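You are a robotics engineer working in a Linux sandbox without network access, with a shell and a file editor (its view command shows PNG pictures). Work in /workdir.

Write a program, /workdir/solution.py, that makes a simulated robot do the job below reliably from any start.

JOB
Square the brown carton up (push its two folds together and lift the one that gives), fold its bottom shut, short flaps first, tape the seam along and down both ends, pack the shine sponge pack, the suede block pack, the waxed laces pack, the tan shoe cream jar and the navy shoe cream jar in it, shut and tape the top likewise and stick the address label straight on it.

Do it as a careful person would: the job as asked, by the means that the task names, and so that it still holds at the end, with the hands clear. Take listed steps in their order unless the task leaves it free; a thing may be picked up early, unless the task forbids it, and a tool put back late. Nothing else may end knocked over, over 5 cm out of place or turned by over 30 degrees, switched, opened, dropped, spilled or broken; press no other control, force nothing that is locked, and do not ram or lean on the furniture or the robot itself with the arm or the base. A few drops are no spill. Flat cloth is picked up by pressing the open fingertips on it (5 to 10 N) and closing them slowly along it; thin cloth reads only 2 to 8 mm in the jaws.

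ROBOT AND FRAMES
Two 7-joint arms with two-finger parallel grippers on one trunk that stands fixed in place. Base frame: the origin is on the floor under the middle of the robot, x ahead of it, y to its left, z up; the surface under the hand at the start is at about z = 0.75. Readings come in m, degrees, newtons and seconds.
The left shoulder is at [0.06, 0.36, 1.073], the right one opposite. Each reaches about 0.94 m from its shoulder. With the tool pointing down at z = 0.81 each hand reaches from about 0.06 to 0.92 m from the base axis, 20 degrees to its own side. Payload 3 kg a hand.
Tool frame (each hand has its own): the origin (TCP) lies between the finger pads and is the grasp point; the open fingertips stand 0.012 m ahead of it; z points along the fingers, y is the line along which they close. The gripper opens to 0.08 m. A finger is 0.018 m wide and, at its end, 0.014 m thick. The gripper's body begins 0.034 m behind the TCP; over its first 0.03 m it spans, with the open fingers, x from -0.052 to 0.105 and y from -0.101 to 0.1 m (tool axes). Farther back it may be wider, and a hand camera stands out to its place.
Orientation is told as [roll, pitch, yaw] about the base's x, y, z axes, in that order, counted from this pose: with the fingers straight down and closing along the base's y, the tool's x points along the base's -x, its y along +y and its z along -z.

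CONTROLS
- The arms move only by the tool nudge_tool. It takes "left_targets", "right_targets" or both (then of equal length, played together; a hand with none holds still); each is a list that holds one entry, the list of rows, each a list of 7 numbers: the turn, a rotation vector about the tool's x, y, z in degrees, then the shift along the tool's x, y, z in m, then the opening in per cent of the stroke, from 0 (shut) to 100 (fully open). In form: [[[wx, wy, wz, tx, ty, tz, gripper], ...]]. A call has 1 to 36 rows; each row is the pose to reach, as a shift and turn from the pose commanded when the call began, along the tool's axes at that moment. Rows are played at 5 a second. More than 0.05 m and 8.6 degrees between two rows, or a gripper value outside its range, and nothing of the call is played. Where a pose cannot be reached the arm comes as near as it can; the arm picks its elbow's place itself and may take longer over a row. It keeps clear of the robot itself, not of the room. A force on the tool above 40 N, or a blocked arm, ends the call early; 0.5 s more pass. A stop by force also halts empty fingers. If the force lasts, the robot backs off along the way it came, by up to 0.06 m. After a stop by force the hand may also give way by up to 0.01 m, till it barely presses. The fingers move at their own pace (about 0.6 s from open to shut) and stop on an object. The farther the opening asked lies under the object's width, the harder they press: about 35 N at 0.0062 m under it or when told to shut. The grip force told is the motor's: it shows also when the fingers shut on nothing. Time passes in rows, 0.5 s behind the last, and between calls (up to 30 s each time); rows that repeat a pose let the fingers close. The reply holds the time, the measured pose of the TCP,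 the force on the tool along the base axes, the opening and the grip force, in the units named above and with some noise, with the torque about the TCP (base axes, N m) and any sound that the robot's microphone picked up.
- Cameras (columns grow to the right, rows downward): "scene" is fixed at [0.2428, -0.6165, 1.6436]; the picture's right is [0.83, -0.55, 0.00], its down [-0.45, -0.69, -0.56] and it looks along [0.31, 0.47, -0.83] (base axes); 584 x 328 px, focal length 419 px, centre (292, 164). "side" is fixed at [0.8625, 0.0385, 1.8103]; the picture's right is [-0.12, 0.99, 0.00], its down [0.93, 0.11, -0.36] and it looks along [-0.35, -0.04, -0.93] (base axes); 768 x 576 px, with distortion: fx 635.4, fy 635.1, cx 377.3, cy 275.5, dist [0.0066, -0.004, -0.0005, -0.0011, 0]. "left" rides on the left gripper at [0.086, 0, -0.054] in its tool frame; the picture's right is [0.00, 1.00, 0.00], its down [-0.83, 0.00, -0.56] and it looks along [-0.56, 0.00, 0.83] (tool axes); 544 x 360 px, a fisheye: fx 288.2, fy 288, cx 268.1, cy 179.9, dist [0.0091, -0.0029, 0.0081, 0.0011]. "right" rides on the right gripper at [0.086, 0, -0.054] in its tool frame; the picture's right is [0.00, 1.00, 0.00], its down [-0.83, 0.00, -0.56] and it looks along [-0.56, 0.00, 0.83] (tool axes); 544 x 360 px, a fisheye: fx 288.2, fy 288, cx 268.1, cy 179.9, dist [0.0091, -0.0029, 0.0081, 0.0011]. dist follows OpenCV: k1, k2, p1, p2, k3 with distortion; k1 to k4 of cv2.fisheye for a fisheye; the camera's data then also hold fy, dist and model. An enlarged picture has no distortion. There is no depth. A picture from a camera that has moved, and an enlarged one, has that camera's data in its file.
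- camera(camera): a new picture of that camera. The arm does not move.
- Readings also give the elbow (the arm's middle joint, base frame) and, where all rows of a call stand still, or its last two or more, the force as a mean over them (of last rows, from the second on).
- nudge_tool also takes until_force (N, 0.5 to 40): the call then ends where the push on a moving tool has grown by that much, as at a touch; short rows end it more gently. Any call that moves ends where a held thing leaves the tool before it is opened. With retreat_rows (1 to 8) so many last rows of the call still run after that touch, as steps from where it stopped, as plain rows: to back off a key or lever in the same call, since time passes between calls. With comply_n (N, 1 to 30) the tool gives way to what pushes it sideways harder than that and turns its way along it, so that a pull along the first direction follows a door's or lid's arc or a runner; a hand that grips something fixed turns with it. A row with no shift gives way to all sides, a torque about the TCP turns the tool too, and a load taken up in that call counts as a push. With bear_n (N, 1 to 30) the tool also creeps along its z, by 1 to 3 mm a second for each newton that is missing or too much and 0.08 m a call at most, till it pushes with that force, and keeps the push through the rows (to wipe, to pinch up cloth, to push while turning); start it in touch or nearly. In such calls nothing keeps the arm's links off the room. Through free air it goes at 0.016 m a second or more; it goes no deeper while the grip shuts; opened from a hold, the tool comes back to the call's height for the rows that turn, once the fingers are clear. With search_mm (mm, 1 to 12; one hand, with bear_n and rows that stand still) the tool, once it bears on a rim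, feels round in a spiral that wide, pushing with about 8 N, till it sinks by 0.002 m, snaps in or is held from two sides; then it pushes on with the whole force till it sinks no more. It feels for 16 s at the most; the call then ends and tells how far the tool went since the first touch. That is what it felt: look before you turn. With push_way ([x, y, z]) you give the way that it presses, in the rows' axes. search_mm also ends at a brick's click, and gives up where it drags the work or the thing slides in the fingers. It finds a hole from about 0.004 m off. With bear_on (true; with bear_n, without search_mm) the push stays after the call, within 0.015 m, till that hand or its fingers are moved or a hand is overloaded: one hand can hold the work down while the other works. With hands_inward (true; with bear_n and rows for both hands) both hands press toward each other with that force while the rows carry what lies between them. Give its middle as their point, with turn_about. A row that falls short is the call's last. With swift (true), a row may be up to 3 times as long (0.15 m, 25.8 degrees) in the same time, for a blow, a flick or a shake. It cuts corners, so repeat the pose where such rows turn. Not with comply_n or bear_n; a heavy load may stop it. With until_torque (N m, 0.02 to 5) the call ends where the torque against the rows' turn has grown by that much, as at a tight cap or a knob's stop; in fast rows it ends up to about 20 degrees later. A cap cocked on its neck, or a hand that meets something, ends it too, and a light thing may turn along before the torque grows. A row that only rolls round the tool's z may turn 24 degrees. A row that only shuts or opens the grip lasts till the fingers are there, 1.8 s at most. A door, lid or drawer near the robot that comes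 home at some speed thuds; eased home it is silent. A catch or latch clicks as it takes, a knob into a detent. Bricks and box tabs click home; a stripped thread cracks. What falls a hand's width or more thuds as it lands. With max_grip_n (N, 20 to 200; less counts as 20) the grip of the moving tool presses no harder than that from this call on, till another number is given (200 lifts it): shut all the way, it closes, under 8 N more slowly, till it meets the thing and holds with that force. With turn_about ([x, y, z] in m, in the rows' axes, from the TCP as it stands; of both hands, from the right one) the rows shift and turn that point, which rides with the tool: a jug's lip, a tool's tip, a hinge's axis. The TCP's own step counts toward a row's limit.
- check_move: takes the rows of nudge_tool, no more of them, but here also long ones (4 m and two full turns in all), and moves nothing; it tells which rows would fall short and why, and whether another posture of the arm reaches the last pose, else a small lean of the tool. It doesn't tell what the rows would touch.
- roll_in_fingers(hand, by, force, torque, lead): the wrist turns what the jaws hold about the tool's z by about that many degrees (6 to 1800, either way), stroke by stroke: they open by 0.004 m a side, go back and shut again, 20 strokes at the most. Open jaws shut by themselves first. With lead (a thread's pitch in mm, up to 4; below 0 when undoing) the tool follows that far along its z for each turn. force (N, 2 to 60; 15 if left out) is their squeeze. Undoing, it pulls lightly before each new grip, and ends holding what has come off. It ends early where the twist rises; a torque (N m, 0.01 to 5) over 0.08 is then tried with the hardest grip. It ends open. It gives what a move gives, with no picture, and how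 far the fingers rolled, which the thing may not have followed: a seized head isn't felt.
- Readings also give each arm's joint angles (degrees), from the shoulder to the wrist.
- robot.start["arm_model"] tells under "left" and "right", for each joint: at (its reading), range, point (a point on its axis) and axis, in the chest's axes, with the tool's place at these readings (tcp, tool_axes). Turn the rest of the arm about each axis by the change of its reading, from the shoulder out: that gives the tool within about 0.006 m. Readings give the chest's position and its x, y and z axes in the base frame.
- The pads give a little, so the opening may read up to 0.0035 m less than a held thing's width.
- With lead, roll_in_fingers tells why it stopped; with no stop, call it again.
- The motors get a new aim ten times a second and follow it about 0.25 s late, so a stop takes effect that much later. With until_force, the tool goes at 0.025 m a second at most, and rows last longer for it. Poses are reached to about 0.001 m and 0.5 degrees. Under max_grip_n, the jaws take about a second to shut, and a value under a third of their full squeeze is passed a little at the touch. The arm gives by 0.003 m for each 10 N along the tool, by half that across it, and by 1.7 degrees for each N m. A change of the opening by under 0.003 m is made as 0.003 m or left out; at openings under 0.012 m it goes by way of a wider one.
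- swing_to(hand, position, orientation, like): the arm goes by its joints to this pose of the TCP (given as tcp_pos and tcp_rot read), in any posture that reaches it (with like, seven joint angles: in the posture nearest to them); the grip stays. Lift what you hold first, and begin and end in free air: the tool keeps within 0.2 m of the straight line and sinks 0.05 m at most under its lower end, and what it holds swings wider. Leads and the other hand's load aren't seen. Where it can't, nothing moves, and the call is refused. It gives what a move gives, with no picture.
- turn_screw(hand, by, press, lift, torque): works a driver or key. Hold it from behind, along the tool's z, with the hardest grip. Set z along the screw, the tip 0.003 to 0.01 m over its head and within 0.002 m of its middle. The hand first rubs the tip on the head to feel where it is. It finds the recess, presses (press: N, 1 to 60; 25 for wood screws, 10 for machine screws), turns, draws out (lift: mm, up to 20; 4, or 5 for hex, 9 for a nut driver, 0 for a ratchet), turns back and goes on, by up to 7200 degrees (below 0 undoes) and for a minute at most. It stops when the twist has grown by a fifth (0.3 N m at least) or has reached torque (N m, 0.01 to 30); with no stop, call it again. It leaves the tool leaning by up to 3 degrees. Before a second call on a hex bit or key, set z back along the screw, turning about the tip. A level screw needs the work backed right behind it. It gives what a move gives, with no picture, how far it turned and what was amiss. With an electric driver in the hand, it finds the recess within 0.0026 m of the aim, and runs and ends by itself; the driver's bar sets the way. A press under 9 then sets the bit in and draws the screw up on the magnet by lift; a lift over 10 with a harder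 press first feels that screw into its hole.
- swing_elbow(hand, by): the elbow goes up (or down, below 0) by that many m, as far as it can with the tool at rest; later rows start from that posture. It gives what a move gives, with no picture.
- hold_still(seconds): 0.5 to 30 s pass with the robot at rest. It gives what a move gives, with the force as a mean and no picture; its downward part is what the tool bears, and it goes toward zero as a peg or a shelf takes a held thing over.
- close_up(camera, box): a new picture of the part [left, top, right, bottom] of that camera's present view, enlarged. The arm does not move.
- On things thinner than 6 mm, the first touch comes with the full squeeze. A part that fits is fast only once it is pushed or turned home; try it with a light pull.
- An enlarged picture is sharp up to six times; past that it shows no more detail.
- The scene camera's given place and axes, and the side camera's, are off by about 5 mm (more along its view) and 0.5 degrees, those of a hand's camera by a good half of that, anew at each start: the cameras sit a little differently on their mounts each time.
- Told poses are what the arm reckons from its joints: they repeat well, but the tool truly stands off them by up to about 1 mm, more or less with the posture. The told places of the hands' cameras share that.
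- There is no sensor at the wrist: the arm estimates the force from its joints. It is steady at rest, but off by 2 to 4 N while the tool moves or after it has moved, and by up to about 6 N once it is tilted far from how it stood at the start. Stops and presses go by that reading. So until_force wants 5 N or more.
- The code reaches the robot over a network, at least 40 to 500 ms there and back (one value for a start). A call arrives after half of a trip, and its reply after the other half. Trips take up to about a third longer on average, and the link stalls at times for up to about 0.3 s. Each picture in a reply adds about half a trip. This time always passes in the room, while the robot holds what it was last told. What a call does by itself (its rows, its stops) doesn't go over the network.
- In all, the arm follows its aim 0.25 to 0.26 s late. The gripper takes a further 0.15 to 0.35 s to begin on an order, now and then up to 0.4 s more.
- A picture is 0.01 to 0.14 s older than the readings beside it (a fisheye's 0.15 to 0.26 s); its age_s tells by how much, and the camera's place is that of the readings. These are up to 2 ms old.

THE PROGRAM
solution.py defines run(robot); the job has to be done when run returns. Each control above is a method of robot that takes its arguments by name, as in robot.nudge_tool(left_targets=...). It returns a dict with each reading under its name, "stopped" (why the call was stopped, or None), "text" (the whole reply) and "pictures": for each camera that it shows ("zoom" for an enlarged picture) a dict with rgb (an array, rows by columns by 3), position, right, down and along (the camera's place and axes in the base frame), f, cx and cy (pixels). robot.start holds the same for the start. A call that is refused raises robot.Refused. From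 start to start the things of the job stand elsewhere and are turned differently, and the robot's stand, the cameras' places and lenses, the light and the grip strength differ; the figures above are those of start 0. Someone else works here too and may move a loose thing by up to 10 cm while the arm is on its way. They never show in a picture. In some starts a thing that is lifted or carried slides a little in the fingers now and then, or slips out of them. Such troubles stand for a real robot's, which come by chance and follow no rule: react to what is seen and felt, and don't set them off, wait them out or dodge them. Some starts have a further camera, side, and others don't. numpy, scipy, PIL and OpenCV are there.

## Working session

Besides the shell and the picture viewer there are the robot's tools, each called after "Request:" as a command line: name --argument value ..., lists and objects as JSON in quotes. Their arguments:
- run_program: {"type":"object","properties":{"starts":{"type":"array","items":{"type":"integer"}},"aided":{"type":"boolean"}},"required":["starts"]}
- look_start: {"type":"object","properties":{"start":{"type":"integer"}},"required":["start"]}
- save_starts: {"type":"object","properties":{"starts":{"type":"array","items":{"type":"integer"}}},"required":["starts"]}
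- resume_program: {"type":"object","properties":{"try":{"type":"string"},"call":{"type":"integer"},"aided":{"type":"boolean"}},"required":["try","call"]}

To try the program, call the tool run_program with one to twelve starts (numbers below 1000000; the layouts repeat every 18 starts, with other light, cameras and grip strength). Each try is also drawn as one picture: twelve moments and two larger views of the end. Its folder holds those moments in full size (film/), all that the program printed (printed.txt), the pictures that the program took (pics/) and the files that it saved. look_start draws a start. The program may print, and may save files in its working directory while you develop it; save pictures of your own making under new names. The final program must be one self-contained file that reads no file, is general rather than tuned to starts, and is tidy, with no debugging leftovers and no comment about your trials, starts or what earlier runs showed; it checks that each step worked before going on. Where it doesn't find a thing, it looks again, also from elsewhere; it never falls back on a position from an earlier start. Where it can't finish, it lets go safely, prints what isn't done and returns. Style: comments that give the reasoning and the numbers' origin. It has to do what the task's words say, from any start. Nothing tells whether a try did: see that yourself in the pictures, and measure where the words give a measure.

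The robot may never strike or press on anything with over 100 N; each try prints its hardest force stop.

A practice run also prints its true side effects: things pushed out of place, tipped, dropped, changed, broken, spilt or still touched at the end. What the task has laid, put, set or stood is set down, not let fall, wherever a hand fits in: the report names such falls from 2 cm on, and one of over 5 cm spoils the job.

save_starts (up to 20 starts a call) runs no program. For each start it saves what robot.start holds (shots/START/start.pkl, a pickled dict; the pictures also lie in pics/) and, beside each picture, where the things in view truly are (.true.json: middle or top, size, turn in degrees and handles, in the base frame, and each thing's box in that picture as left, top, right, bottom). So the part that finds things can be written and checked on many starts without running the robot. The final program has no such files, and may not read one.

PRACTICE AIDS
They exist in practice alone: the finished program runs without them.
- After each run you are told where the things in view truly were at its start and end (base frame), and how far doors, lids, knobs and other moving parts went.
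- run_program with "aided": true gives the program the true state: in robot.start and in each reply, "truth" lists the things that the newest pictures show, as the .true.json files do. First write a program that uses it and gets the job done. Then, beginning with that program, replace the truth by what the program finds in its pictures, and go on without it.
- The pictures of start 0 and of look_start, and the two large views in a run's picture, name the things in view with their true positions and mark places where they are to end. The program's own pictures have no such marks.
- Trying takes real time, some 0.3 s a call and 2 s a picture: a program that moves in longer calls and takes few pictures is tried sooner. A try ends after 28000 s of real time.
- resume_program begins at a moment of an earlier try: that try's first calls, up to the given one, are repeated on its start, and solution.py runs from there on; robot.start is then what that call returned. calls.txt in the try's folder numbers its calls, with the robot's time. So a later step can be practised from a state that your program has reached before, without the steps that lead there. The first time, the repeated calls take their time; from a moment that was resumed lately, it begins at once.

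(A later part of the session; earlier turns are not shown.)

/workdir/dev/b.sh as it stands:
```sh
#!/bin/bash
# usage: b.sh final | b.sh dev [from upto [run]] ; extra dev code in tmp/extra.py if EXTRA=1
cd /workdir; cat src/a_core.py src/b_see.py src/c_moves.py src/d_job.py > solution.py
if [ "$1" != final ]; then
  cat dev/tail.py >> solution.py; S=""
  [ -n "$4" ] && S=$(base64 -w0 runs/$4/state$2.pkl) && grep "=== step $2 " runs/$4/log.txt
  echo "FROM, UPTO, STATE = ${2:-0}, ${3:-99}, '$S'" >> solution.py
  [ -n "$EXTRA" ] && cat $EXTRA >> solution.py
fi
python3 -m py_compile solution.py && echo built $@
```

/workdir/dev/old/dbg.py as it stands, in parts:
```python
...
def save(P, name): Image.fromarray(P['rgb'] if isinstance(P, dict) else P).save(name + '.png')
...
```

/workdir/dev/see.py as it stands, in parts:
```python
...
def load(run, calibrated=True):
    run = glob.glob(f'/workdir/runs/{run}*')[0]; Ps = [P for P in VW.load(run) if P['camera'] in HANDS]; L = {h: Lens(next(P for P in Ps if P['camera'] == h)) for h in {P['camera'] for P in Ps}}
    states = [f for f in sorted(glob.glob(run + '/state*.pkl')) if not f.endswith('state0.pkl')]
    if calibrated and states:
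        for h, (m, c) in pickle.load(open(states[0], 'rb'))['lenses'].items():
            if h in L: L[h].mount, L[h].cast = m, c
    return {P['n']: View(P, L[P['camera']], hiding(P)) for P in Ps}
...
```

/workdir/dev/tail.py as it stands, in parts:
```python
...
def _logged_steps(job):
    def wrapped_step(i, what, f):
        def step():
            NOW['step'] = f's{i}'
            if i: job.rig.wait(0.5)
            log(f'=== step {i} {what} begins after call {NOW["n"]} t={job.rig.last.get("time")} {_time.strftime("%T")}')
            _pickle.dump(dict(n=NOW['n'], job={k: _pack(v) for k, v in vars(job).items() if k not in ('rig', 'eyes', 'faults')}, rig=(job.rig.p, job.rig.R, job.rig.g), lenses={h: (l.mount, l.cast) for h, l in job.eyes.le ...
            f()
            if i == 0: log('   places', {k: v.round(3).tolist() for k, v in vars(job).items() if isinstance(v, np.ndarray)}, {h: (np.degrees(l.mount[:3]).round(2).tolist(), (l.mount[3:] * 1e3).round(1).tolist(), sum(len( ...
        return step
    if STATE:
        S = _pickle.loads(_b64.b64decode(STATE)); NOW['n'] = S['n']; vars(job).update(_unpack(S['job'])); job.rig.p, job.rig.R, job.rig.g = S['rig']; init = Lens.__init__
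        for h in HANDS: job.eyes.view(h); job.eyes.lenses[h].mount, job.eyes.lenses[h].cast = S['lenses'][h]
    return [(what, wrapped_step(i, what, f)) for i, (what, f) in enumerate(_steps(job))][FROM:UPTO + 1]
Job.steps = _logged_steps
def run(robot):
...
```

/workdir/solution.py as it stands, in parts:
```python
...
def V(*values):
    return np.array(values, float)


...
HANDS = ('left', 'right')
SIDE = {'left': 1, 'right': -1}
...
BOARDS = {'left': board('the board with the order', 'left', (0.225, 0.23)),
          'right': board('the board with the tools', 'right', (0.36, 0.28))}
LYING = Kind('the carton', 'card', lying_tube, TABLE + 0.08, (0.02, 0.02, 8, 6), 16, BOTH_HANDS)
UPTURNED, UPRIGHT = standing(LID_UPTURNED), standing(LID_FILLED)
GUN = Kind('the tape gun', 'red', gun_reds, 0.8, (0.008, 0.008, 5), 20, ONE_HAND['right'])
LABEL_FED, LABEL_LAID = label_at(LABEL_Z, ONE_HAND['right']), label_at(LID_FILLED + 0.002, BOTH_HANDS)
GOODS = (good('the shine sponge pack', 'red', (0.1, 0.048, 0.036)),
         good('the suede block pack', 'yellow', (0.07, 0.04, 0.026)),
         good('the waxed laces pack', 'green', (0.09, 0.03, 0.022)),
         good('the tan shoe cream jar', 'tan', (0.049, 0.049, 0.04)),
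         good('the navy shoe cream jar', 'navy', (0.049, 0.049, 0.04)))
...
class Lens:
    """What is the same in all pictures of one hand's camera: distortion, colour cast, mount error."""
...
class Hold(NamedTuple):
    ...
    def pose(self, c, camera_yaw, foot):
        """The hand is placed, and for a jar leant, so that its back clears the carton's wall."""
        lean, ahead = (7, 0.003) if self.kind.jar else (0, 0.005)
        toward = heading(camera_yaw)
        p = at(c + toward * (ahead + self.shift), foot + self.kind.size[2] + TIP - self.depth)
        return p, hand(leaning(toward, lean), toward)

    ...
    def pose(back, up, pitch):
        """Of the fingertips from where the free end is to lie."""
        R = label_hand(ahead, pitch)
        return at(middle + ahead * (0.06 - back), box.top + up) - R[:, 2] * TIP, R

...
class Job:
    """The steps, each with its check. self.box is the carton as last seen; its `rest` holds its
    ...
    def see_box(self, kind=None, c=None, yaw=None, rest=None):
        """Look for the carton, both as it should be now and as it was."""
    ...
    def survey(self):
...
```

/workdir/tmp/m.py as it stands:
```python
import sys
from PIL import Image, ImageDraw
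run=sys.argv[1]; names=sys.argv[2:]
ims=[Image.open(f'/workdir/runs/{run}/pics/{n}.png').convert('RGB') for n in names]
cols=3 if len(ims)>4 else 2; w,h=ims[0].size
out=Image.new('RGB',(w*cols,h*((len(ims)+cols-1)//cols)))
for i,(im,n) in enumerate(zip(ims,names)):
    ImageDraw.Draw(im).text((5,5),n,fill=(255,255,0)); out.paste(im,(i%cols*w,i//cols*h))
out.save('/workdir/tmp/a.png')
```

View /workdir/tmp/a.png

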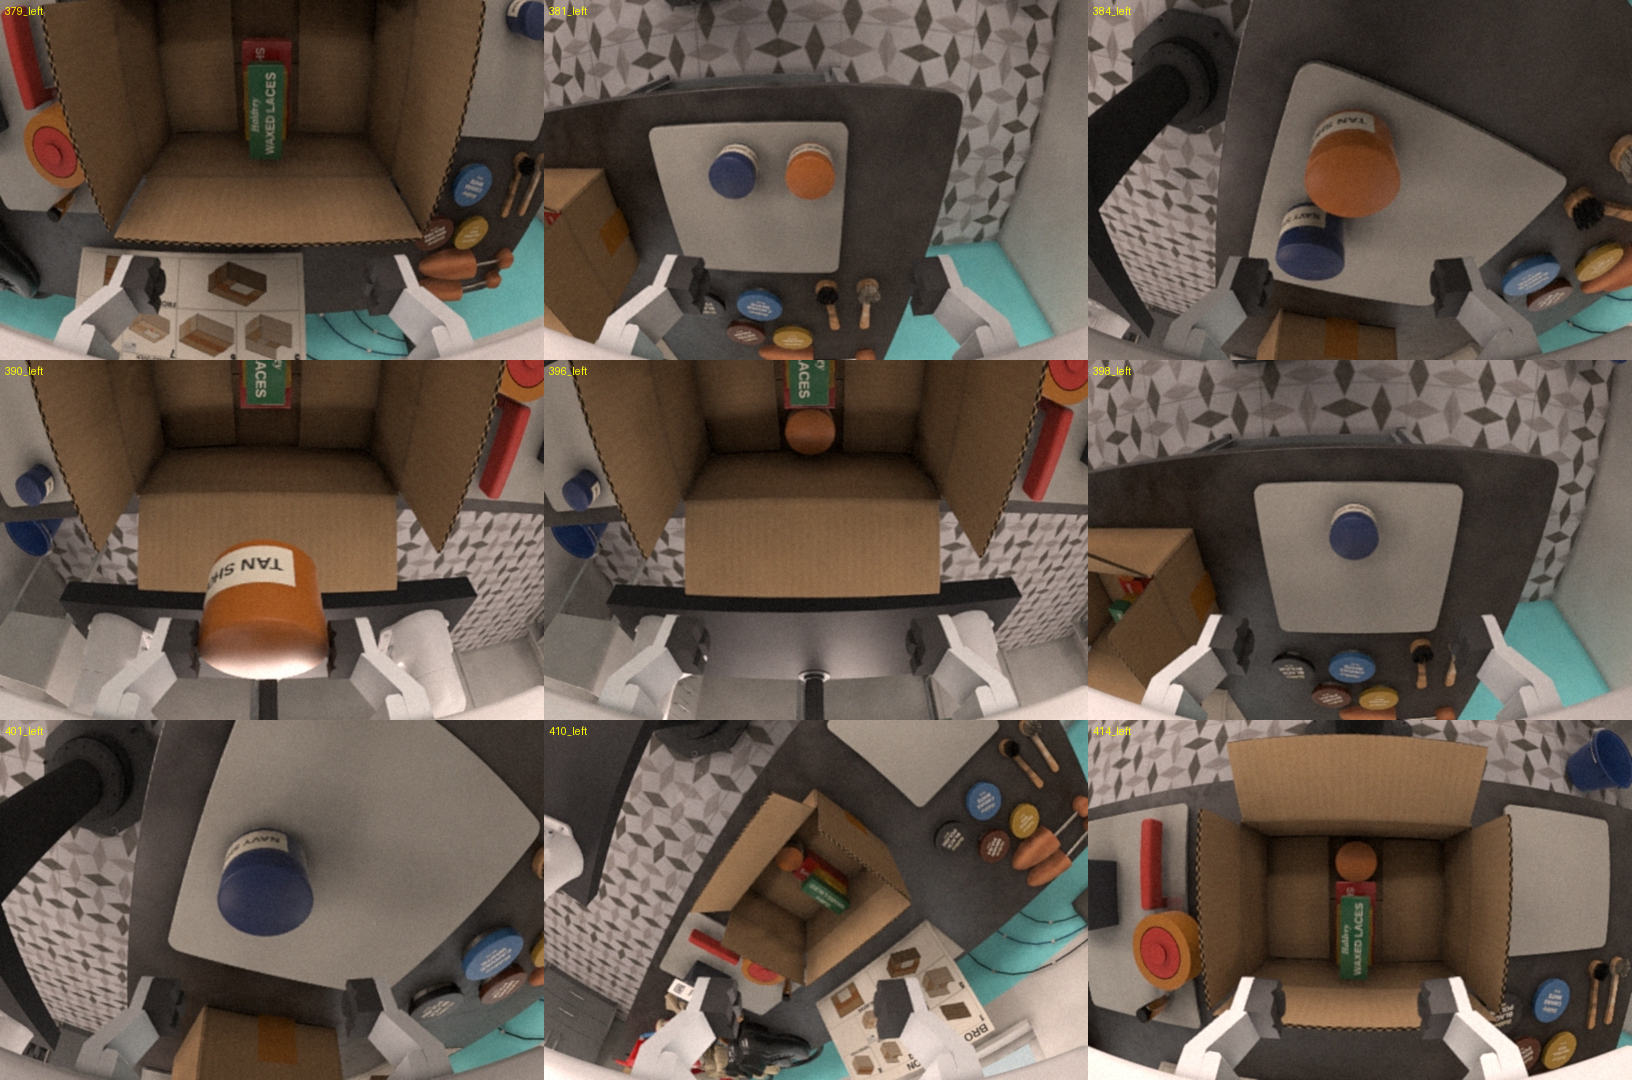

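```bash
cd /workdir; grep -H "left the tool" runs/0[4-6]*/log.txt | cut -c1-330 | head -40
```

```text
runs/062_start101/log.txt:[236] nudge pack:1189 t=579.6 STOP stopped in row 4 (left hand): the held thing left the tool; the commanded pose is now the measured o  | l [0.697,0.338,0.841] [0,0,88] F [0,0,-1] T [0.2,-0.1,-0.1] w 0.042 q [-29,39,33,106,-30,44,109]
runs/062_start101/log.txt:[236] FAULT _failed:1614 a move did not get through (stopped in row 4 (left hand): the held thing left the tool; the commanded pose is now the measured one) 
runs/062_start101/log.txt:[292] nudge pack:1189 t=716.8 STOP stopped in row 4 (left hand): the held thing left the tool; the commanded pose is now the measured o  | l [0.695,0.337,0.841] [0,0,88] F [0,0,-1] T [-0.0,-0.1,-0.1] w 0.0418 q [-28,38,32,107,-29,43,108]
runs/062_start101/log.txt:[292] FAULT _failed:1614 a move did not get through (stopped in row 4 (left hand): the held thing left the tool; the commanded pose is now the measured one) 
runs/062_start101/log.txt:[301] FAULT _failed:1614 a move did not get through (stopped in row 4 (left hand): the held thing left the tool; the commanded pose is now the measured one) 
runs/063_start104/log.txt:[145] nudge tape:1168 t=325.6 STOP stopped in row 5 (right hand): the held thing left the tool; the commanded pose is now the measured   | r [0.708,-0.339,0.996] [0,27,179] F [1,-1,0] T [0.3,0.2,0.3] w 0.0 q [-71,69,90,116,-91,63,-129]
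runs/063_start105/log.txt:[237] nudge pack:1214 t=508.8 STOP stopped in row 6 (left hand): the held thing left the tool; the commanded pose is now the measured o heard: thud | l [0.662,0.233,1.019] [0,0,85] F [2,0,0] T [0.1,0.5,0.1] w 0.027 q [-4,15,17,108,-5,58,100]
runs/063_start105/log.txt:[268] nudge pack:1214 t=570.1 STOP stopped in row 13 (left hand): the held thing left the tool; the commanded pose is now the measured  heard: thud | l [0.613,0.039,1.02] [0,0,1] F [1,-1,1] T [0.1,0.4,0.0] w 0.0248 q [-28,45,75,98,-45,74,58]
runs/065_start119/log.txt:[404] nudge tape:1233 t=847.3 STOP stopped in row 5 (right hand): the held thing left the tool; the commanded pose is now the measured   | r [0.698,-0.241,0.978] [0,27,179] F [-1,-1,-1] T [0.1,-0.2,0.1] w 0.0 q [-61,69,89,116,-95,66,-118]
runs/065_start141/log.txt:[253] nudge carry_good:1307 t=549.9 STOP stopped in row 13 (left hand): the held thing left the tool; the commanded pose is now the measured  heard: thud | l [0.612,0.042,1.021] [0,0,1] F [0,-1,1] T [0.2,-0.1,0.1] w 0.0244 q [-29,44,75,99,-45,73,58]
```

```bash
cd /workdir; python3 tmp/m.py 070_start155 215_right 443_left 444_right 446_right 496_right 546_right 593_left 594_right 596_right
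```

```text
(no output)
```

View /workdir/tmp/a.png

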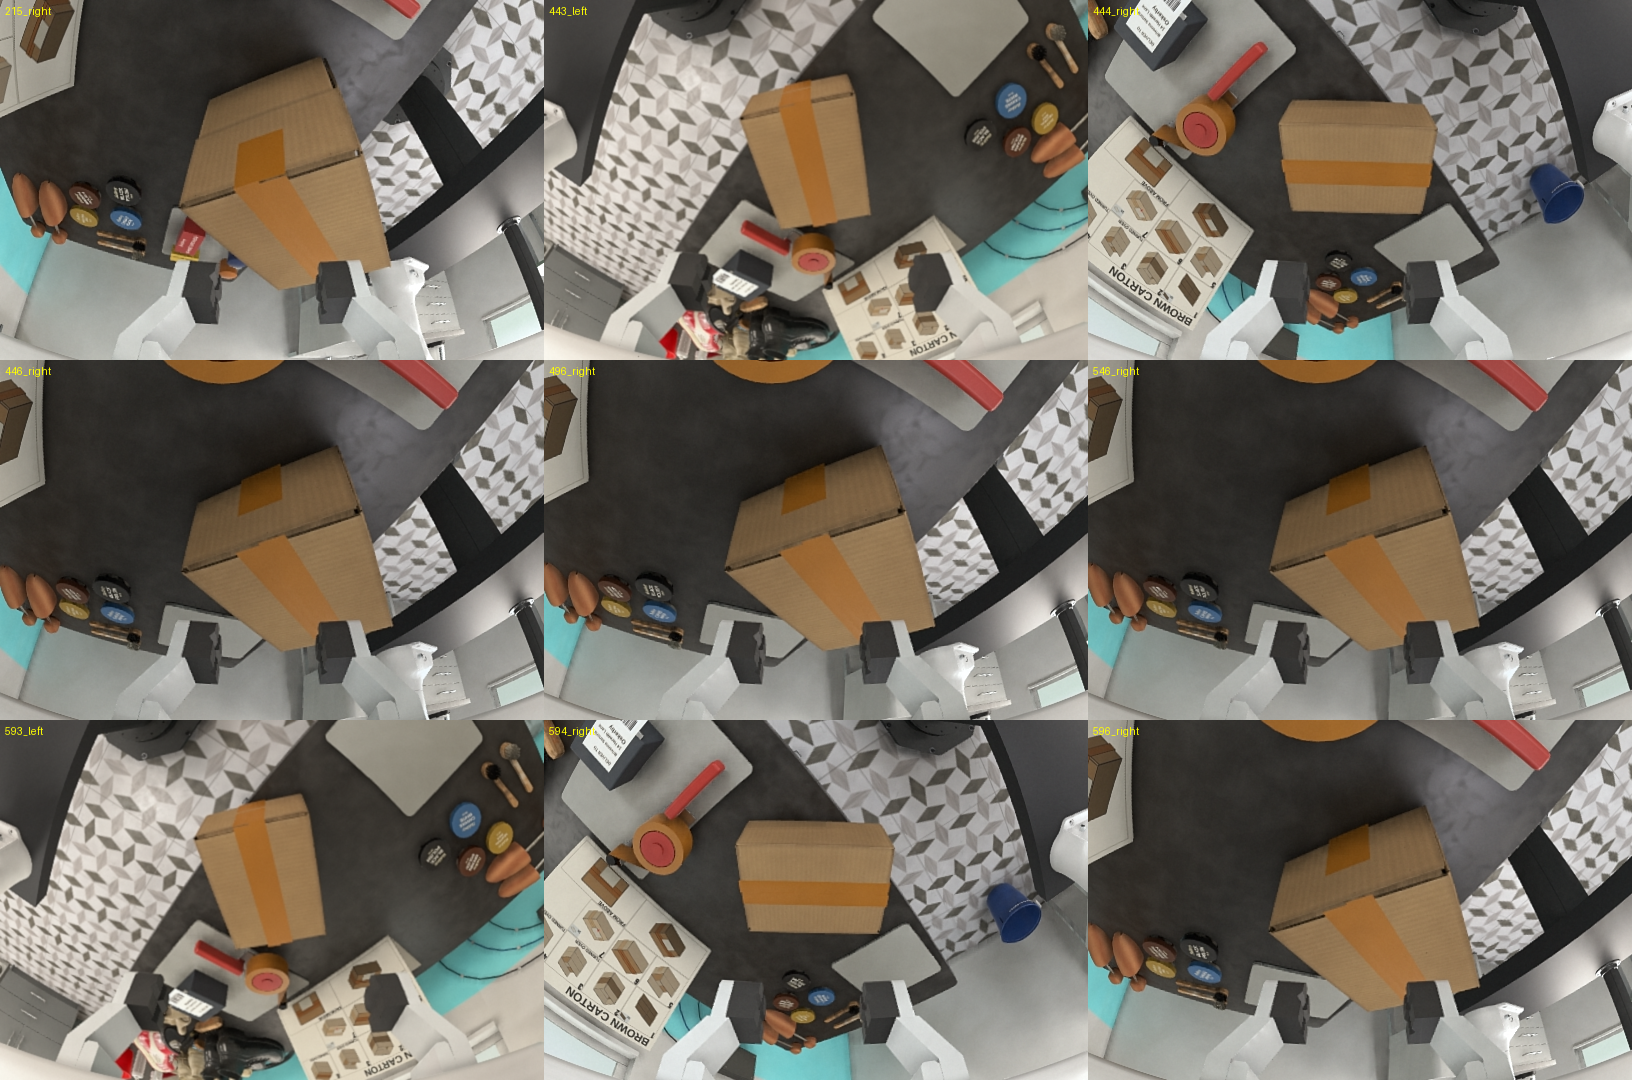

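```bash
cd /workdir; sed -n 335,400p runs/070_start155/calls.txt | awk '{printf "%s:%s:%s  ", $1,$2,substr($4,1,4)}'; echo; cat runs/070_start155/pics/006_left.json; echo; cat dev/see.py; cat dev/logs.sh; head -3 runs/070_start155/calls.txt; cat runs/069_start137/log.txt | cut -c1-220 | sed -n 1,90p
```

```text
335:754.8:swin  336:755.3:came  337:756.0:came  338:758.3:nudg  339:760.0:nudg  340:766.1:nudg  341:770.8:hold  342:773.6:nudg  343:776.4:swin  344:778.8:swin  345:779.4:came  346:780.0:came  347:782.2:swin  348:784.1:swin  349:784.7:came  350:789.7:swin  351:791.4:nudg  352:792.0:came  353:795.5:nudg  354:797.6:nudg  355:798.2:came  356:799.9:nudg  357:806.5:nudg  358:807.1:came  359:809.2:swin  360:810.7:nudg  361:811.2:came  362:813.8:nudg  363:816.3:nudg  364:817.5:swin  365:819.4:nudg  366:822.2:nudg  367:826.1:nudg  368:829.4:nudg  369:830.8:swin  370:834.8:nudg  371:835.9:swin  372:837.4:nudg  373:841.3:nudg  374:843.5:nudg  375:850.2:nudg  376:854.5:nudg  377:856.8:nudg  378:859.8:nudg  379:862.5:nudg  380:864.0:nudg  381:867.6:swin  382:870.7:nudg  383:871.8:swin  384:878.2:nudg  385:879.3:swin  386:882.1:nudg  387:884.6:nudg  388:888.0:nudg  389:891.8:swin  390:893.5:swin  391:894.1:came  392:894.7:came  393:898.2:swin  394:898.8:came  395:900.5:swin  396:904.5:swin  397:905.1:came  398:910.1:swin  399:911.8:nudg  400:912.3:came  
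{"position": [0.4532, 0.2532, 1.2017], "right": [0.7884, 0.6153, 0.005], "down": [0.4943, -0.6383, 0.5902], "along": [0.3662, -0.4628, -0.8073], "f": 288.2, "cx": 268.1, "cy": 179.9, "fy": 288.0, "dist": [0.0091, -0.0029, 0.0081, 0.0011], "model": "fisheye", "age_s": 0.201}
"""Offline harness for the perception (runs made with dev/tail.py)."""
import sys, os, pickle, time, glob; sys.path.insert(0, '/workdir/dev')
import views as VW
for f in ('a_core', 'b_see', 'c_moves', 'd_job'): exec(compile(open(f'/workdir/src/{f}.py').read(), f, 'exec'))
def hiding(P):
    S = P.get('state'); h = P['camera']; out = []
    if not S:
        A = np.column_stack([P['right'], P['down'], P['along']]); C = np.column_stack([Y, V(-cosd(34), 0, -sind(34)), V(-sind(34), 0, cosd(34))]); R = A @ C.T
        return hand_solids(P['position'] - R @ V(0.086, 0, -0.054), R, 0.08)[:3]
    for k in HANDS:
        s = hand_solids(V(*S[k + '_tcp_pos']), Rotation.from_euler('xyz', S[k + '_tcp_rot'], degrees=True).as_matrix() @ DOWN, S[k + '_grip_width'])
        out += s[:3] if k == h else s
    return out
def tool(P, k=None):
    S = P['state']; k = k or P['camera']
    return V(*S[k + '_tcp_pos']), Rotation.from_euler('xyz', S[k + '_tcp_rot'], degrees=True).as_matrix() @ DOWN
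def load(run, calibrated=True):
    run = glob.glob(f'/workdir/runs/{run}*')[0]; Ps = [P for P in VW.load(run) if P['camera'] in HANDS]; L = {h: Lens(next(P for P in Ps if P['camera'] == h)) for h in {P['camera'] for P in Ps}}
    states = [f for f in sorted(glob.glob(run + '/state*.pkl')) if not f.endswith('state0.pkl')]
    if calibrated and states:
        for h, (m, c) in pickle.load(open(states[0], 'rb'))['lenses'].items():
            if h in L: L[h].mount, L[h].cast = m, c
    return {P['n']: View(P, L[P['camera']], hiding(P)) for P in Ps}
def drawn(view, solids, votes=None, crop=True):
    im = np.dstack([view.lens.flatten(view.picture['rgb'][..., k]) for k in range(3)]).clip(0, 255)
    if votes is not None:
        v = votes[0] / (view.lens.weight + 1e-6); im = im * 0.6 + np.dstack([np.clip(-v, 0, 1) * 25, np.clip(v, 0, 1) * 110, (votes[1] == 0) * 70])
    im = np.ascontiguousarray(im.clip(0, 255).astype(np.uint8)); m = view.cover(solids)
    cv2.drawContours(im, cv2.findContours(m, cv2.RETR_LIST, cv2.CHAIN_APPROX_NONE)[0], -1, (255, 0, 255), 1)
    if crop and m.any():
        x, y, w, h = cv2.boundingRect(m); r = int(max(w, h) * 0.62) + 8; im = cv2.getRectSubPix(im, (2 * r, 2 * r), (x + w / 2, y + h / 2))
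    return im
def true_box(T):
    th = ([t['now'] if 'back' not in n else 180 - t['now'] for n, t in T.items() if n.endswith('wall')] + [90])[0]
    F = V(*T['brown carton']['centre']); yaw = wrap(T['brown carton']['yaw'] + 65, 180) + 25; w, u = box_axes(yaw); s = 1 if F[2] > 0.85 else -1
    return at(F + s * HALF_W * (w * sind(th) - u * cosd(th)), 0), yaw, th, s
def pmap(f, items):
    from multiprocessing import Pool
    cv2.setNumThreads(1)
    with Pool(2) as p: return p.map(f, items, chunksize=1)
#!/bin/bash
# usage: logs.sh nruns|run... : G=regex N=lines W=width
cd /workdir
if [[ "$1" =~ ^[0-9]{1,2}$ ]]; then RS=$(ls -d runs/* | sort -V | tail -$1); else RS=$(for r in "$@"; do ls -d runs/$r*; done); fi
for R in $RS; do echo "== $R"; grep -E "${G:-SEE|SLOW|FAULT|STOP|REFUSED|===|\(fit|Error|places|line [0-9]}" $R/log.txt | grep -vE "${X:-^$}" | sed -E "${Q:-s/ q \[[^]]*\]//g}; s/ cpu=[0-9.]+$//" | cut -c1-${W:-220} | tail -${N:-200}; done
date +%T
1 4.5 s swing_to
2 9.0 s swing_to
3 10.7 s swing_to
[356] pic left _logged_steps:1863 
[357] pic right _logged_steps:1863 
[358] hold_ step:1855 t=756.3   | l [0.497,0.167,1.194] [0,-2,-52] F [2,1,-3] T [-0.1,0.3,-0.0] w 0.0799 q [-78,41,122,116,-34,86,-1] | r [0.497,-0.121,1.194] [0,-2,52] F [0,-2,0] T [0.3,0.1,-0.1] w 0.0799 q [-69,39,118,
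=== step 9 tape its top begins after call 358 t=756.3 18:19:12
[359] swing see_gun:1598 t=758.5   | l [0.55,0.418,1.13] [0,0,0] F [1,1,-1] T [0.0,0.2,-0.1] w 0.0799 q [-99,48,113,119,-43,85,27]
[360] swing see_gun:1599 t=760.4   | r [0.596,-0.239,0.983] [0,4,0] F [1,0,2] T [0.1,0.2,0.1] w 0.0799 q [-61,41,83,118,-42,68,42]
[361] pic right see_gun:1599 
[361] SEE find see_gun:1599 tape gun (0.659,-0.239) -0.9 q=0.76 cpu=0.3
[361] SEE fit see_gun:1600 address label (0.671,-0.407) -1.3 q=0.70 cpu=0.1
[362] swing take_gun:1142 t=765.8   | r [0.701,-0.24,0.991] [0,27,179] F [-3,0,1] T [0.0,-0.1,-0.1] w 0.0799 q [-61,69,90,116,-94,66,-119]
[363] nudge take_gun:1143 t=767.3   | r [0.701,-0.239,0.861] [0,27,179] F [0,-1,1] T [0.2,0.1,0.1] w 0.0363 q [-57,75,77,115,-108,59,-113]
[364] pic right confirm:807 
[364] SEE confirm take_gun:1144 tape gun (0.656,-0.238) -0.8 q=0.61 cpu=0.0
[365] nudge take_gun:1145 t=771.3   | r [0.698,-0.239,0.791] [0,27,179] F [-2,1,-1] T [-0.1,-0.3,-0.1] w 0.0363 q [-54,80,70,113,-115,56,-110]
[366] nudge take_gun:1146 t=773.2   | r [0.697,-0.24,0.791] [0,27,179] F [-1,0,-1] T [-0.1,0.0,-0.1] w 0.0218 q [-54,80,70,112,-115,56,-110]
[367] pic right tape:1235 
[368] nudge tape:1238 t=775.1   | r [0.697,-0.239,0.831] [0,27,179] F [1,-2,-6] T [0.1,0.3,0.0] w 0.0218 q [-56,77,74,114,-110,58,-112]
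[369] nudge tape:1239 t=781.7   | r [0.79,-0.145,1.066] [20,-61,32] F [-1,-1,-4] T [-0.0,0.1,-0.1] w 0.0218 q [-50,79,84,99,-65,20,-6]
[370] pic right tape:1241 
[370] SEE slip tape:1241 [-8.0000e-04  3.3709e+00] cpu=0.1
[371] swing run_tape:1190 t=784.9   | l [0.527,0.081,1.033] [0,-25,-40] F [3,1,-1] T [-0.1,0.2,-0.1] w 0.0799 q [-67,42,99,136,-63,41,31]
[372] nudge run_tape:1191 t=786.3   | l [0.55,0.061,0.942] [0,-25,-40] F [2,2,-2] T [-0.3,0.1,0.0] w 0.0799 q [-48,40,76,131,-73,30,39]
[373] pic left confirm:807 
[373] SEE confirm run_tape:1192 carton/U (0.604,0.016) 49.3 91.1 50.2 48.7 87.2 86.9 q=0.67 cpu=0.1
[374] nudge run_tape:1193 t=789.2   | l [0.55,0.061,0.879] [0,-25,-40] F [2,0,8] T [-0.0,0.2,-0.1] w 0.0792 q [-39,44,64,129,-85,26,47]
[375] nudge run_tape:1194 t=791.6   | l [0.55,0.06,0.869] [0,-25,-40] F [1,3,20] T [0.0,0.4,-0.0] w 0.0784 q [-37,45,62,129,-87,25,49]
[376] swing run_tape:1196 t=792.7   | r [0.79,-0.145,1.066] [21,-61,31] F [0,-1,-4] T [-0.1,0.1,-0.0] w 0.0218 q [-50,90,91,98,-79,29,-2]
[377] nudge run_tape:1197 t=794.5   | r [0.73,-0.094,0.985] [-9,-60,57] F [0,0,-5] T [0.1,0.1,-0.0] w 0.0218 q [-46,74,73,104,-107,12,26]
[378] nudge run_tape:1199 t=795.6   | r [0.724,-0.089,0.986] [-10,-60,58] F [0,-2,-4] T [0.2,0.1,0.1] w 0.0218 q [-46,74,74,105,-109,12,29]
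      ROLL aim [-146    0  -59] is [-146    0  -60] Tw 0.20 w 0.0218 []
[379] nudge run_tape:1199 t=796.6   | r [0.719,-0.084,0.986] [-10,-59,58] F [0,-1,-4] T [-0.0,0.1,0.1] w 0.0218 q [-46,74,74,105,-111,13,31]
      ROLL aim [-138    0  -59] is [-139    0  -59] Tw 0.06 w 0.0218 []
[380] nudge run_tape:1199 t=797.6   | r [0.714,-0.081,0.987] [-12,-59,60] F [3,-4,-6] T [-0.0,-0.5,0.1] w 0.0218 q [-47,74,74,106,-114,14,33]
      ROLL aim [-131    0  -58] is [-137    0  -58] Tw -0.40 w 0.0218 []
[381] nudge run_tape:1199 t=798.6  heard: rip | r [0.71,-0.077,0.989] [-13,-59,60] F [2,-5,-4] T [-0.2,-0.7,-0.1] w 0.0222 q [-47,74,75,107,-116,15,35]
      ROLL aim [-124    0  -57] is [-132    0  -57] Tw -0.65 w 0.0222 ['heard: rip']
[382] nudge run_tape:1199 t=799.6   | r [0.707,-0.074,0.989] [-13,-59,61] F [4,-4,-4] T [-0.4,-0.7,0.1] w 0.0226 q [-47,74,75,107,-116,15,35]
      ROLL aim [-120    0  -57] is [-129    0  -57] Tw -0.77 w 0.0226 []
[383] nudge run_tape:1199 t=800.4   | r [0.707,-0.074,0.989] [-13,-59,61] F [4,-4,-4] T [-0.3,-0.7,0.1] w 0.0226 q [-47,74,75,107,-116,15,35]
      ROLL aim [-120    0  -57] is [-129    0  -57] Tw -0.76 w 0.0226 []
[384] nudge run_tape:1200 t=801.3   | r [0.707,-0.073,0.996] [-13,-59,60] F [1,-4,-5] T [-0.4,-0.7,-0.1] w 0.0229 q [-47,72,76,108,-115,15,35]
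      ROLL aim [-120    0  -50] is [-127    0  -49] Tw -0.75 w 0.0229 []
[385] nudge run_tape:1200 t=802.3  heard: snap, rip | r [0.706,-0.073,1.003] [-13,-59,60] F [3,-4,-6] T [-0.3,-0.6,-0.0] w 0.0229 q [-47,72,76,108,-114,15,34]
      ROLL aim [-119    0  -42] is [-126   -1  -42] Tw -0.62 w 0.0229 ['heard: snap, rip']
[386] nudge run_tape:1200 t=803.3   | r [0.706,-0.073,1.01] [-13,-59,60] F [3,-4,-6] T [-0.4,-0.6,0.0] w 0.0229 q [-47,71,76,108,-112,15,34]
      ROLL aim [-118    0  -35] is [-126   -1  -35] Tw -0.66 w 0.0229 []
[387] nudge run_tape:1200 t=804.3  heard: rip | r [0.705,-0.073,1.018] [-13,-59,60] F [3,-5,-5] T [-0.5,-0.3,0.1] w 0.0229 q [-48,71,77,108,-111,16,33]
      ROLL aim [-118    0  -28] is [-126   -1  -28] Tw -0.57 w 0.0229 ['heard: rip']
[388] nudge run_tape:1200 t=805.2   | r [0.705,-0.073,1.025] [-13,-59,60] F [2,-5,-6] T [-0.4,-0.6,-0.1] w 0.0229 q [-48,70,78,109,-110,16,32]
      ROLL aim [-117    0  -20] is [-126   -1  -21] Tw -0.75 w 0.0229 []
[389] nudge run_tape:1200 t=806.2   | r [0.705,-0.072,1.032] [-13,-59,60] F [4,-3,-6] T [-0.4,-0.6,0.0] w 0.0229 q [-48,70,78,109,-108,16,32]
      ROLL aim [-118    0  -13] is [-125   -1  -13] Tw -0.71 w 0.0229 []
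[390] nudge run_tape:1200 t=807.2   | r [0.706,-0.073,1.04] [-12,-59,60] F [2,-2,-6] T [-0.4,-0.4,-0.1] w 0.0229 q [-48,69,79,109,-106,16,30]
      ROLL aim [-120    0   -7] is [-126   -1   -6] Tw -0.54 w 0.0229 []
[391] nudge run_tape:1200 t=808.2   | r [0.707,-0.074,1.045] [-11,-59,59] F [2,-1,-3] T [-0.3,-0.2,-0.1] w 0.0229 q [-48,69,79,109,-104,16,29]
      ROLL aim [-122    0    0] is [-126   -1    0] Tw -0.35 w 0.0229 []
[392] nudge run_tape:1201 t=809.2   | r [0.71,-0.076,1.051] [-11,-59,59] F [2,-1,-3] T [-0.3,0.1,-0.0] w 0.0226 q [-49,68,79,109,-102,16,27]
      ROLL aim [-126    0    5] is [-128    0    6] Tw -0.12 w 0.0226 []
[393] nudge run_tape:1201 t=810.1   | r [0.71,-0.077,1.058] [-11,-59,59] F [0,-1,-2] T [-0.2,-0.3,-0.1] w 0.0218 q [-49,68,80,109,-101,16,26]
      ROLL aim [-127    0   11] is [-128    0   13] Tw -0.37 w 0.0218 []
[394] nudge run_tape:1201 t=811.3   | r [0.708,-0.075,1.063] [-10,-59,58] F [2,-2,-5] T [0.1,-0.0,-0.0] w 0.0218 q [-49,68,80,109,-100,17,26]
      ROLL aim [-124    0   18] is [-124   -1   18] Tw 0.03 w 0.0218 []
[395] nudge run_tape:1201 t=812.2  heard: rip | r [0.703,-0.071,1.065] [-10,-59,58] F [1,-1,-2] T [0.2,-0.0,0.0] w 0.0218 q [-49,67,80,110,-101,17,28]
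      ROLL aim [-117    0   18] is [-118   -1   19] Tw 0.11 w 0.0218 ['heard: rip']
[396] nudge run_tape:1201 t=813.2   | r [0.699,-0.068,1.064] [-10,-60,58] F [0,-3,3] T [0.3,-0.3,0.2] w 0.0218 q [-49,67,81,110,-102,17,30]
      ROLL aim [-113    0   15] is [-113    0   19] Tw 0.02 w 0.0218 []
[397] nudge run_tape:1201 t=814.0   | r [0.698,-0.067,1.064] [-10,-60,59] F [1,-4,12] T [0.1,-0.2,0.2] w 0.0218 q [-49,67,80,110,-103,16,30]
      ROLL aim [-112    0   12] is [-113    0   19] Tw -0.04 w 0.0218 []
[398] swing run_tape:1203 t=815.4   | r [0.698,-0.068,1.064] [-10,-60,58] F [0,-2,11] T [-0.0,0.1,-0.1] w 0.0218 q [-51,87,92,112,-111,33,22]
[399] nudge run_tape:1204 t=819.4  heard: rip, rip | r [0.634,-0.013,1.064] [-11,-60,59] F [0,-2,11] T [0.0,-0.3,-0.1] w 0.0218 q [-49,78,90,119,-119,32,40]
[400] swing run_tape:1205 t=820.4   | r [0.634,-0.013,1.064] [-10,-60,58] F [0,-2,12] T [-0.0,-0.2,-0.1] w 0.0218 q [-49,86,93,120,-121,38,36]
[401] nudge run_tape:1207 t=821.8   | l [0.542,0.067,0.912] [0,-25,-40] F [1,1,-1] T [-0.2,0.1,-0.1] w 0.0799 q [-45,41,71,132,-79,27,43]
[402] nudge run_tape:1209 t=825.5   | l [0.651,0.071,0.883] [0,-25,-131] F [2,1,0] T [0.0,0.3,0.1] w 0.0799 q [-34,78,78,91,-52,74,-82]
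[403] nudge run_tape:1210 t=827.7   | l [0.652,0.071,0.869] [0,-25,-131] F [-5,3,16] T [0.1,0.3,0.1] w 0.0799 q [-33,78,77,91,-53,72,-83]
[404] nudge run_tape:1212 t=834.3  heard: rip, rip, rip, rip | r [0.432,0.161,1.031] [-60,-41,98] F [2,-3,5] T [-0.3,-0.6,0.3] w 0.0229 q [-21,62,90,132,-140,73,59]
[405] nudge run_tape:1213 t=835.3   | r [0.426,0.166,1.028] [-61,-40,98] F [2,0,0] T [-0.1,-0.3,0.0] w 0.0229 q [-19,62,89,132,-140,74,59]
      ROLL aim [131   0  10] is [129   0  13] Tw -0.30 w 0.0229 []
[406] nudge run_tape:1213 t=836.3   | r [0.419,0.173,1.025] [-62,-39,99] F [-2,-2,-3] T [0.2,0.2,0.1] w 0.0222 q [-17,62,89,131,-140,76,58]
      ROLL aim [135   0  12] is [135   0  12] Tw 0.27 w 0.0222 []
[407] nudge run_tape:1213 t=837.2   | r [0.413,0.178,1.021] [-63,-38,100] F [-1,-1,-3] T [0.2,0.3,0.1] w 0.0222 q [-16,61,88,131,-141,78,58]
      ROLL aim [138   0  11] is [138   0  11] Tw 0.30 w 0.0222 []
[408] nudge run_tape:1213 t=838.2   | r [0.408,0.182,1.014] [-65,-36,101] F [-1,-2,-2] T [0.2,0.3,0.2] w 0.0222 q [-14,60,86,131,-141,79,58]
      ROLL aim [140   0   8] is [140   1   8] Tw 0.33 w 0.0222 []
[409] nudge run_tape:1213 t=839.2   | r [0.403,0.187,1.008] [-66,-35,102] F [0,-2,-2] T [0.1,0.4,0.2] w 0.0222 q [-11,60,85,130,-142,80,58]
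      ROLL aim [143   0   5] is [142   0   5] Tw 0.41 w 0.0222 []
[410] nudge run_tape:1213 t=840.2   | r [0.398,0.191,1.001] [-67,-34,102] F [0,-2,-3] T [0.1,0.5,0.2] w 0.0222 q [-10,59,84,130,-142,82,58]
      ROLL aim [145   0   2] is [145   0   2] Tw 0.44 w 0.0222 []
[411] nudge run_tape:1213 t=841.2   | r [0.395,0.193,0.993] [-68,-33,103] F [-2,-4,-2] T [0.2,0.5,0.2] w 0.0222 q [-8,59,82,130,-142,82,58]
      ROLL aim [145   0  -3] is [145   0  -3] Tw 0.51 w 0.0222 []
[412] nudge run_tape:1213 t=842.2   | r [0.393,0.195,0.985] [-69,-32,103] F [-2,-1,-4] T [0.3,0.3,0.0] w 0.0222 q [-7,60,81,130,-144,84,58]
```

```bash
cd /workdir; grep -n "def run_tape" -A52 tmp/src_065/c_moves.py | sed -n 16,40p; python3 - <<'E'
from PIL import Image
a=Image.open('/workdir/runs/070_start155/pics/398_right.png').convert('RGB'); b=Image.open('/workdir/runs/070_start155/pics/408_right.png').convert('RGB'); c=Image.open('/workdir/runs/070_start155/pics/405_right.png').convert('RGB');d=Image.open('/workdir/runs/070_start155/pics/411_left.png').convert('RGB')
o=Image.new('RGB',(1632,1080)); 
for i,im in enumerate((a,b,c,d)): o.paste(im.resize((816,540),Image.LANCZOS),(i%2*816,i//2*540))
o.save('/workdir/tmp/a.png')
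E
```

```text
351-
352-    # The open left hand comes down astride the seam, one finger on each flap.
353-    hold, R = at(box.c + box.u * 0.07, box.top), hand(leaning(box.u, 25), box.u)
354-    rig.swing('left', hold + Z * 0.18 + box.u * 0.03, R, 45)
355-    rig.go(left=(hold + Z * 0.09, R, 100), hold=1)
356-    eyes.confirm(box, 'left')
357-    rig.go(left=(hold + Z * 0.022,), step=0.008)
358-    rig.go(left=(hold + Z * 0.008,), step=0.002, hold=2)
359-    # The elbow is kept level throughout; left alone it would drift till a joint runs out.
360-    rig.elbow('right', 88)
361-    rig.go(right=roller(-end - ROLLER - 0.015, -TAIL, -10), step=0.02)
362-    rig.go(right=pressed(ROUND - end, -TAIL, -90, -10), step=0.004, hold=2)
363-    rig.go(right=pressed(ROUND - end, -ROUND, -90, -10), step=0.004)
364-    rig.go(right=[pressed(ROUND - end, -ROUND, facing, 5 + facing / 6) for facing in range(-80, 1, 10)])
365-    rig.elbow('right', 86)
366-    rig.go(right=pressed(-0.03, -ROUND, 0, 5), step=0.005)
367-    rig.elbow('right', 86)
368-    # The tape holds the flaps now. The left hand makes way, and holds the carton by its far edge.
369-    rig.go(left=(hold + Z * 0.06 + box.u * 0.01,), step=0.015)
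370-    hold, R = at(box.c + box.w * 0.074, box.top), hand(leaning(box.w, 25), box.w)
371-    rig.go(left=[(hold + Z * 0.08 + box.u * 0.06 + box.w * 0.03, R), (hold + Z * 0.03,)])
372-    rig.go(left=(hold + Z * 0.008,), step=0.004, hold=2)
373-    rig.go(right=[pressed(along, -ROUND, 0, 5 + 35 * ramp(along, -0.03, end)) for along in np.linspace(-0.025, end - ROUND, 30)])
374-    rig.go(right=[roller(end + 0.013, 0.013, 44), roller(end + 0.021, 0.002, 50),
375-                  roller(end + 0.021, -0.014, 54)], step=0.005, turn=3)
```

View /workdir/tmp/a.png

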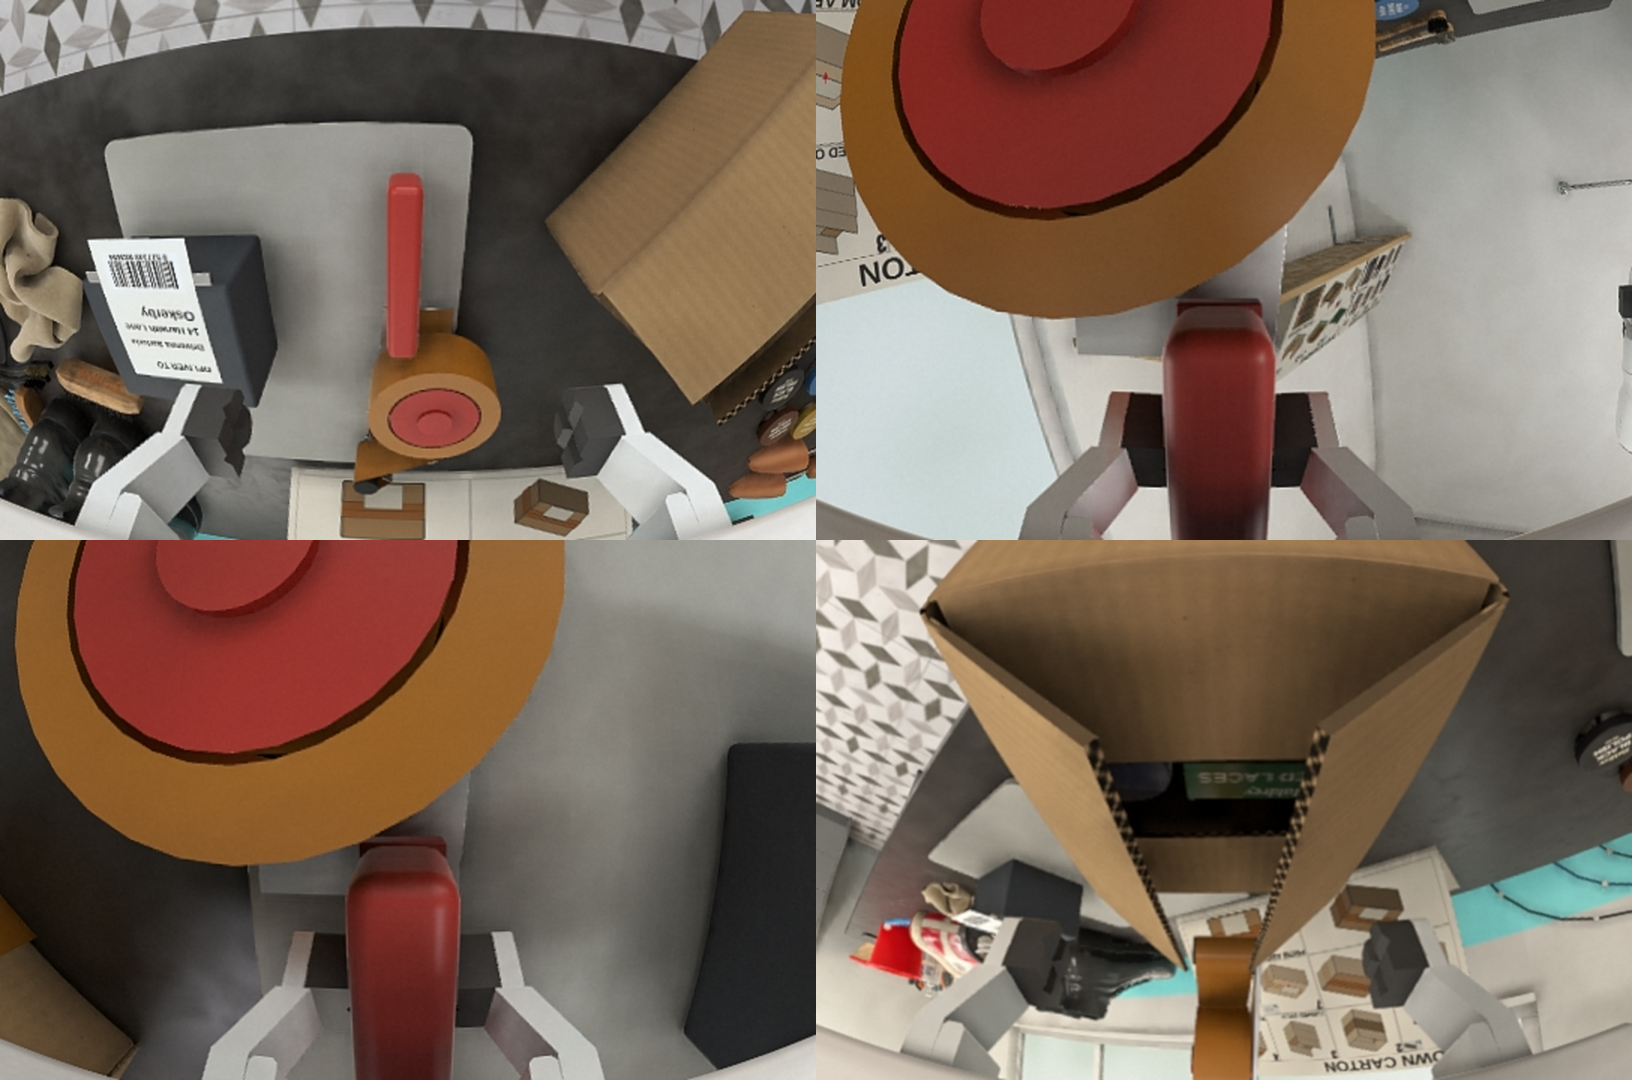

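```bash
cd /workdir; cat > dev/mkstate.py <<'E'
"""mkstate.py RUN STEP CALL : a resume state for a run of the final build, from its survey pictures (the carton is looked for anew)."""
import sys, glob, json, pickle, os
from PIL import Image
run, step, call = sys.argv[1], int(sys.argv[2]), int(sys.argv[3])
for f in ('a_core', 'b_see', 'c_moves', 'd_job'): exec(compile(open(f'/workdir/src/{f}.py').read(), f, 'exec'))
time.sleep = lambda s: None
class Fake:
    class Refused(Exception): pass
    def __init__(s):
        s.start = {}
        for h in HANDS: s.start.update({h + '_tcp_pos': [0.5, 0.2 * SIDE[h], 1.07], h + '_tcp_rot': [0, 0, 0], h + '_grip_width': 0.08})
        s.now = dict(s.start, stopped=None)
        s.pics = {h: [f for f in sorted(glob.glob(f'/workdir/runs/{run}/pics/*_{h}.png')) if '/000_' not in f] for h in HANDS}
    def swing_to(s, hand, position, orientation, like):
        s.now = dict(s.now, **{hand + '_tcp_pos': position, hand + '_tcp_rot': orientation}); return s.now
    def camera(s, camera):
        f = s.pics[camera].pop(0); P = json.load(open(f[:-3] + 'json')); P['rgb'] = np.array(Image.open(f).convert('RGB'))
        return dict(s.now, pictures={camera: P})
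job = Job(Fake()); job.survey()
KINDS = dict(LYING=LYING, UPTURNED=UPTURNED, UPRIGHT=UPRIGHT, GUN=GUN, LABEL_FED=LABEL_FED, LABEL_LAID=LABEL_LAID, **{f'G{i}': k for i, k in enumerate(GOODS)}, **BOARDS)
def _pack(v):
    if isinstance(v, Seen): return ('seen', next(n for n, k in KINDS.items() if k is v.kind), v.pose)
    if isinstance(v, list): return [_pack(x) for x in v]
    if isinstance(v, dict): return {k: _pack(x) for k, x in v.items()}
    return v
J = {k: _pack(v) for k, v in vars(job).items() if k not in ('rig', 'eyes', 'faults')}
work, fill = job.work_place[:2], job.fill_place[:2]
J['box'] = {4: ('UPTURNED', [*work, 50, 90, 0, 0, 0, 0]), 5: ('UPTURNED', [*work, 50, 90, 52, 52, 88, 88]), 6: ('UPTURNED', [*work, 50, 90, 90, 90, 90, 90]),
            7: ('UPRIGHT', [*fill, 0, 90, 0, 0, 0, 0]), 8: ('UPRIGHT', [*fill, 0, 90, -45, 0, 0, 0]), 9: ('UPRIGHT', [*work, 50, 90, 52, 52, 88, 88]), 10: ('UPRIGHT', [*work, 50, 90, 90, 90, 90, 90])}[step]
J['box'] = ('seen', J['box'][0], V(*J['box'][1]))
pickle.dump(dict(n=call, job=J, rig=None, lenses={h: (l.mount, l.cast) for h, l in job.eyes.lenses.items()}), open(f'/workdir/runs/{run}/state{step}.pkl', 'wb'))
print({k: v.round(3).tolist() for k, v in vars(job).items() if isinstance(v, np.ndarray)}, job.gun.pose.round(3), [round(g.quality, 2) for g in job.goods])
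E
python3 - <<'E'
s=open('/workdir/dev/tail.py').read()
s=s.replace("job.rig.p, job.rig.R, job.rig.g = S['rig']; init = Lens.__init__\n","job.rig.p, job.rig.R, job.rig.g = S['rig'] or (job.rig.p, job.rig.R, job.rig.g)\n")
s=s.replace("job.eyes.lenses[h].cast = S['lenses'][h]\n","job.eyes.lenses[h].cast = S['lenses'][h]\n        if not S['rig']: job.see_box()\n")
open('/workdir/dev/tail.py','w').write(s)
E
sed -i 's|&& grep "=== step $2 " runs/$4/log.txt|; [ -n "$4" ] \&\& grep -s "=== step $2 " runs/$4/log.txt|' dev/b.sh; cat dev/b.sh | sed -n 5,7p
cp solution.py tmp/solution_070.py; cp -r src tmp/src_070
python3 dev/mkstate.py 070_start155 9 346 && EXTRA=tmp/x_tape.py dev/b.sh dev 9 9 070_start155
```

```text
  cat dev/tail.py >> solution.py; S=""
  [ -n "$4" ] && S=$(base64 -w0 runs/$4/state$2.pkl) ; [ -n "$4" ] && grep -s "=== step $2 " runs/$4/log.txt
  echo "FROM, UPTO, STATE = ${2:-0}, ${3:-99}, '$S'" >> solution.pyTraceback (most recent call last):
  File "/workdir/dev/mkstate.py", line 19, in <module>
    job = Job(Fake()); job.survey()
                       ~~~~~~~~~~^^
  File "d_job", line 80, in survey
  File "b_see", line 492, in find
  File "b_see", line 483, in look
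  File "b_see", line 457, in view
  File "/workdir/dev/mkstate.py", line 17, in camera
    f = s.pics[camera].pop(0); P = json.load(open(f[:-3] + 'json')); P['rgb'] = np.array(Image.open(f).convert('RGB'))
IndexError: pop from empty list
```

```bash
cd /workdir; sed -i 's/^run, step, call = /RUN, step, call = /; s/{run}/{RUN}/g' dev/mkstate.py; python3 dev/mkstate.py 070_start155 9 346 && EXTRA=tmp/x_tape.py dev/b.sh dev 9 9 070_start155
```

```text
{'flat_place': [0.613, 0.104, 0.0], 'lane': [0.604, 0.036, 0.0], 'work_place': [0.604, 0.017, 0.0], 'fill_place': [0.604, 0.055, 0.0], 'spare_place': [0.604, -0.058, 0.0]} [ 0.655 -0.266 -1.17 ] [np.float64(0.77), np.float64(0.75), np.float64(0.72), np.float64(0.66), np.float64(0.72)]
built dev 9 9 070_start155
```

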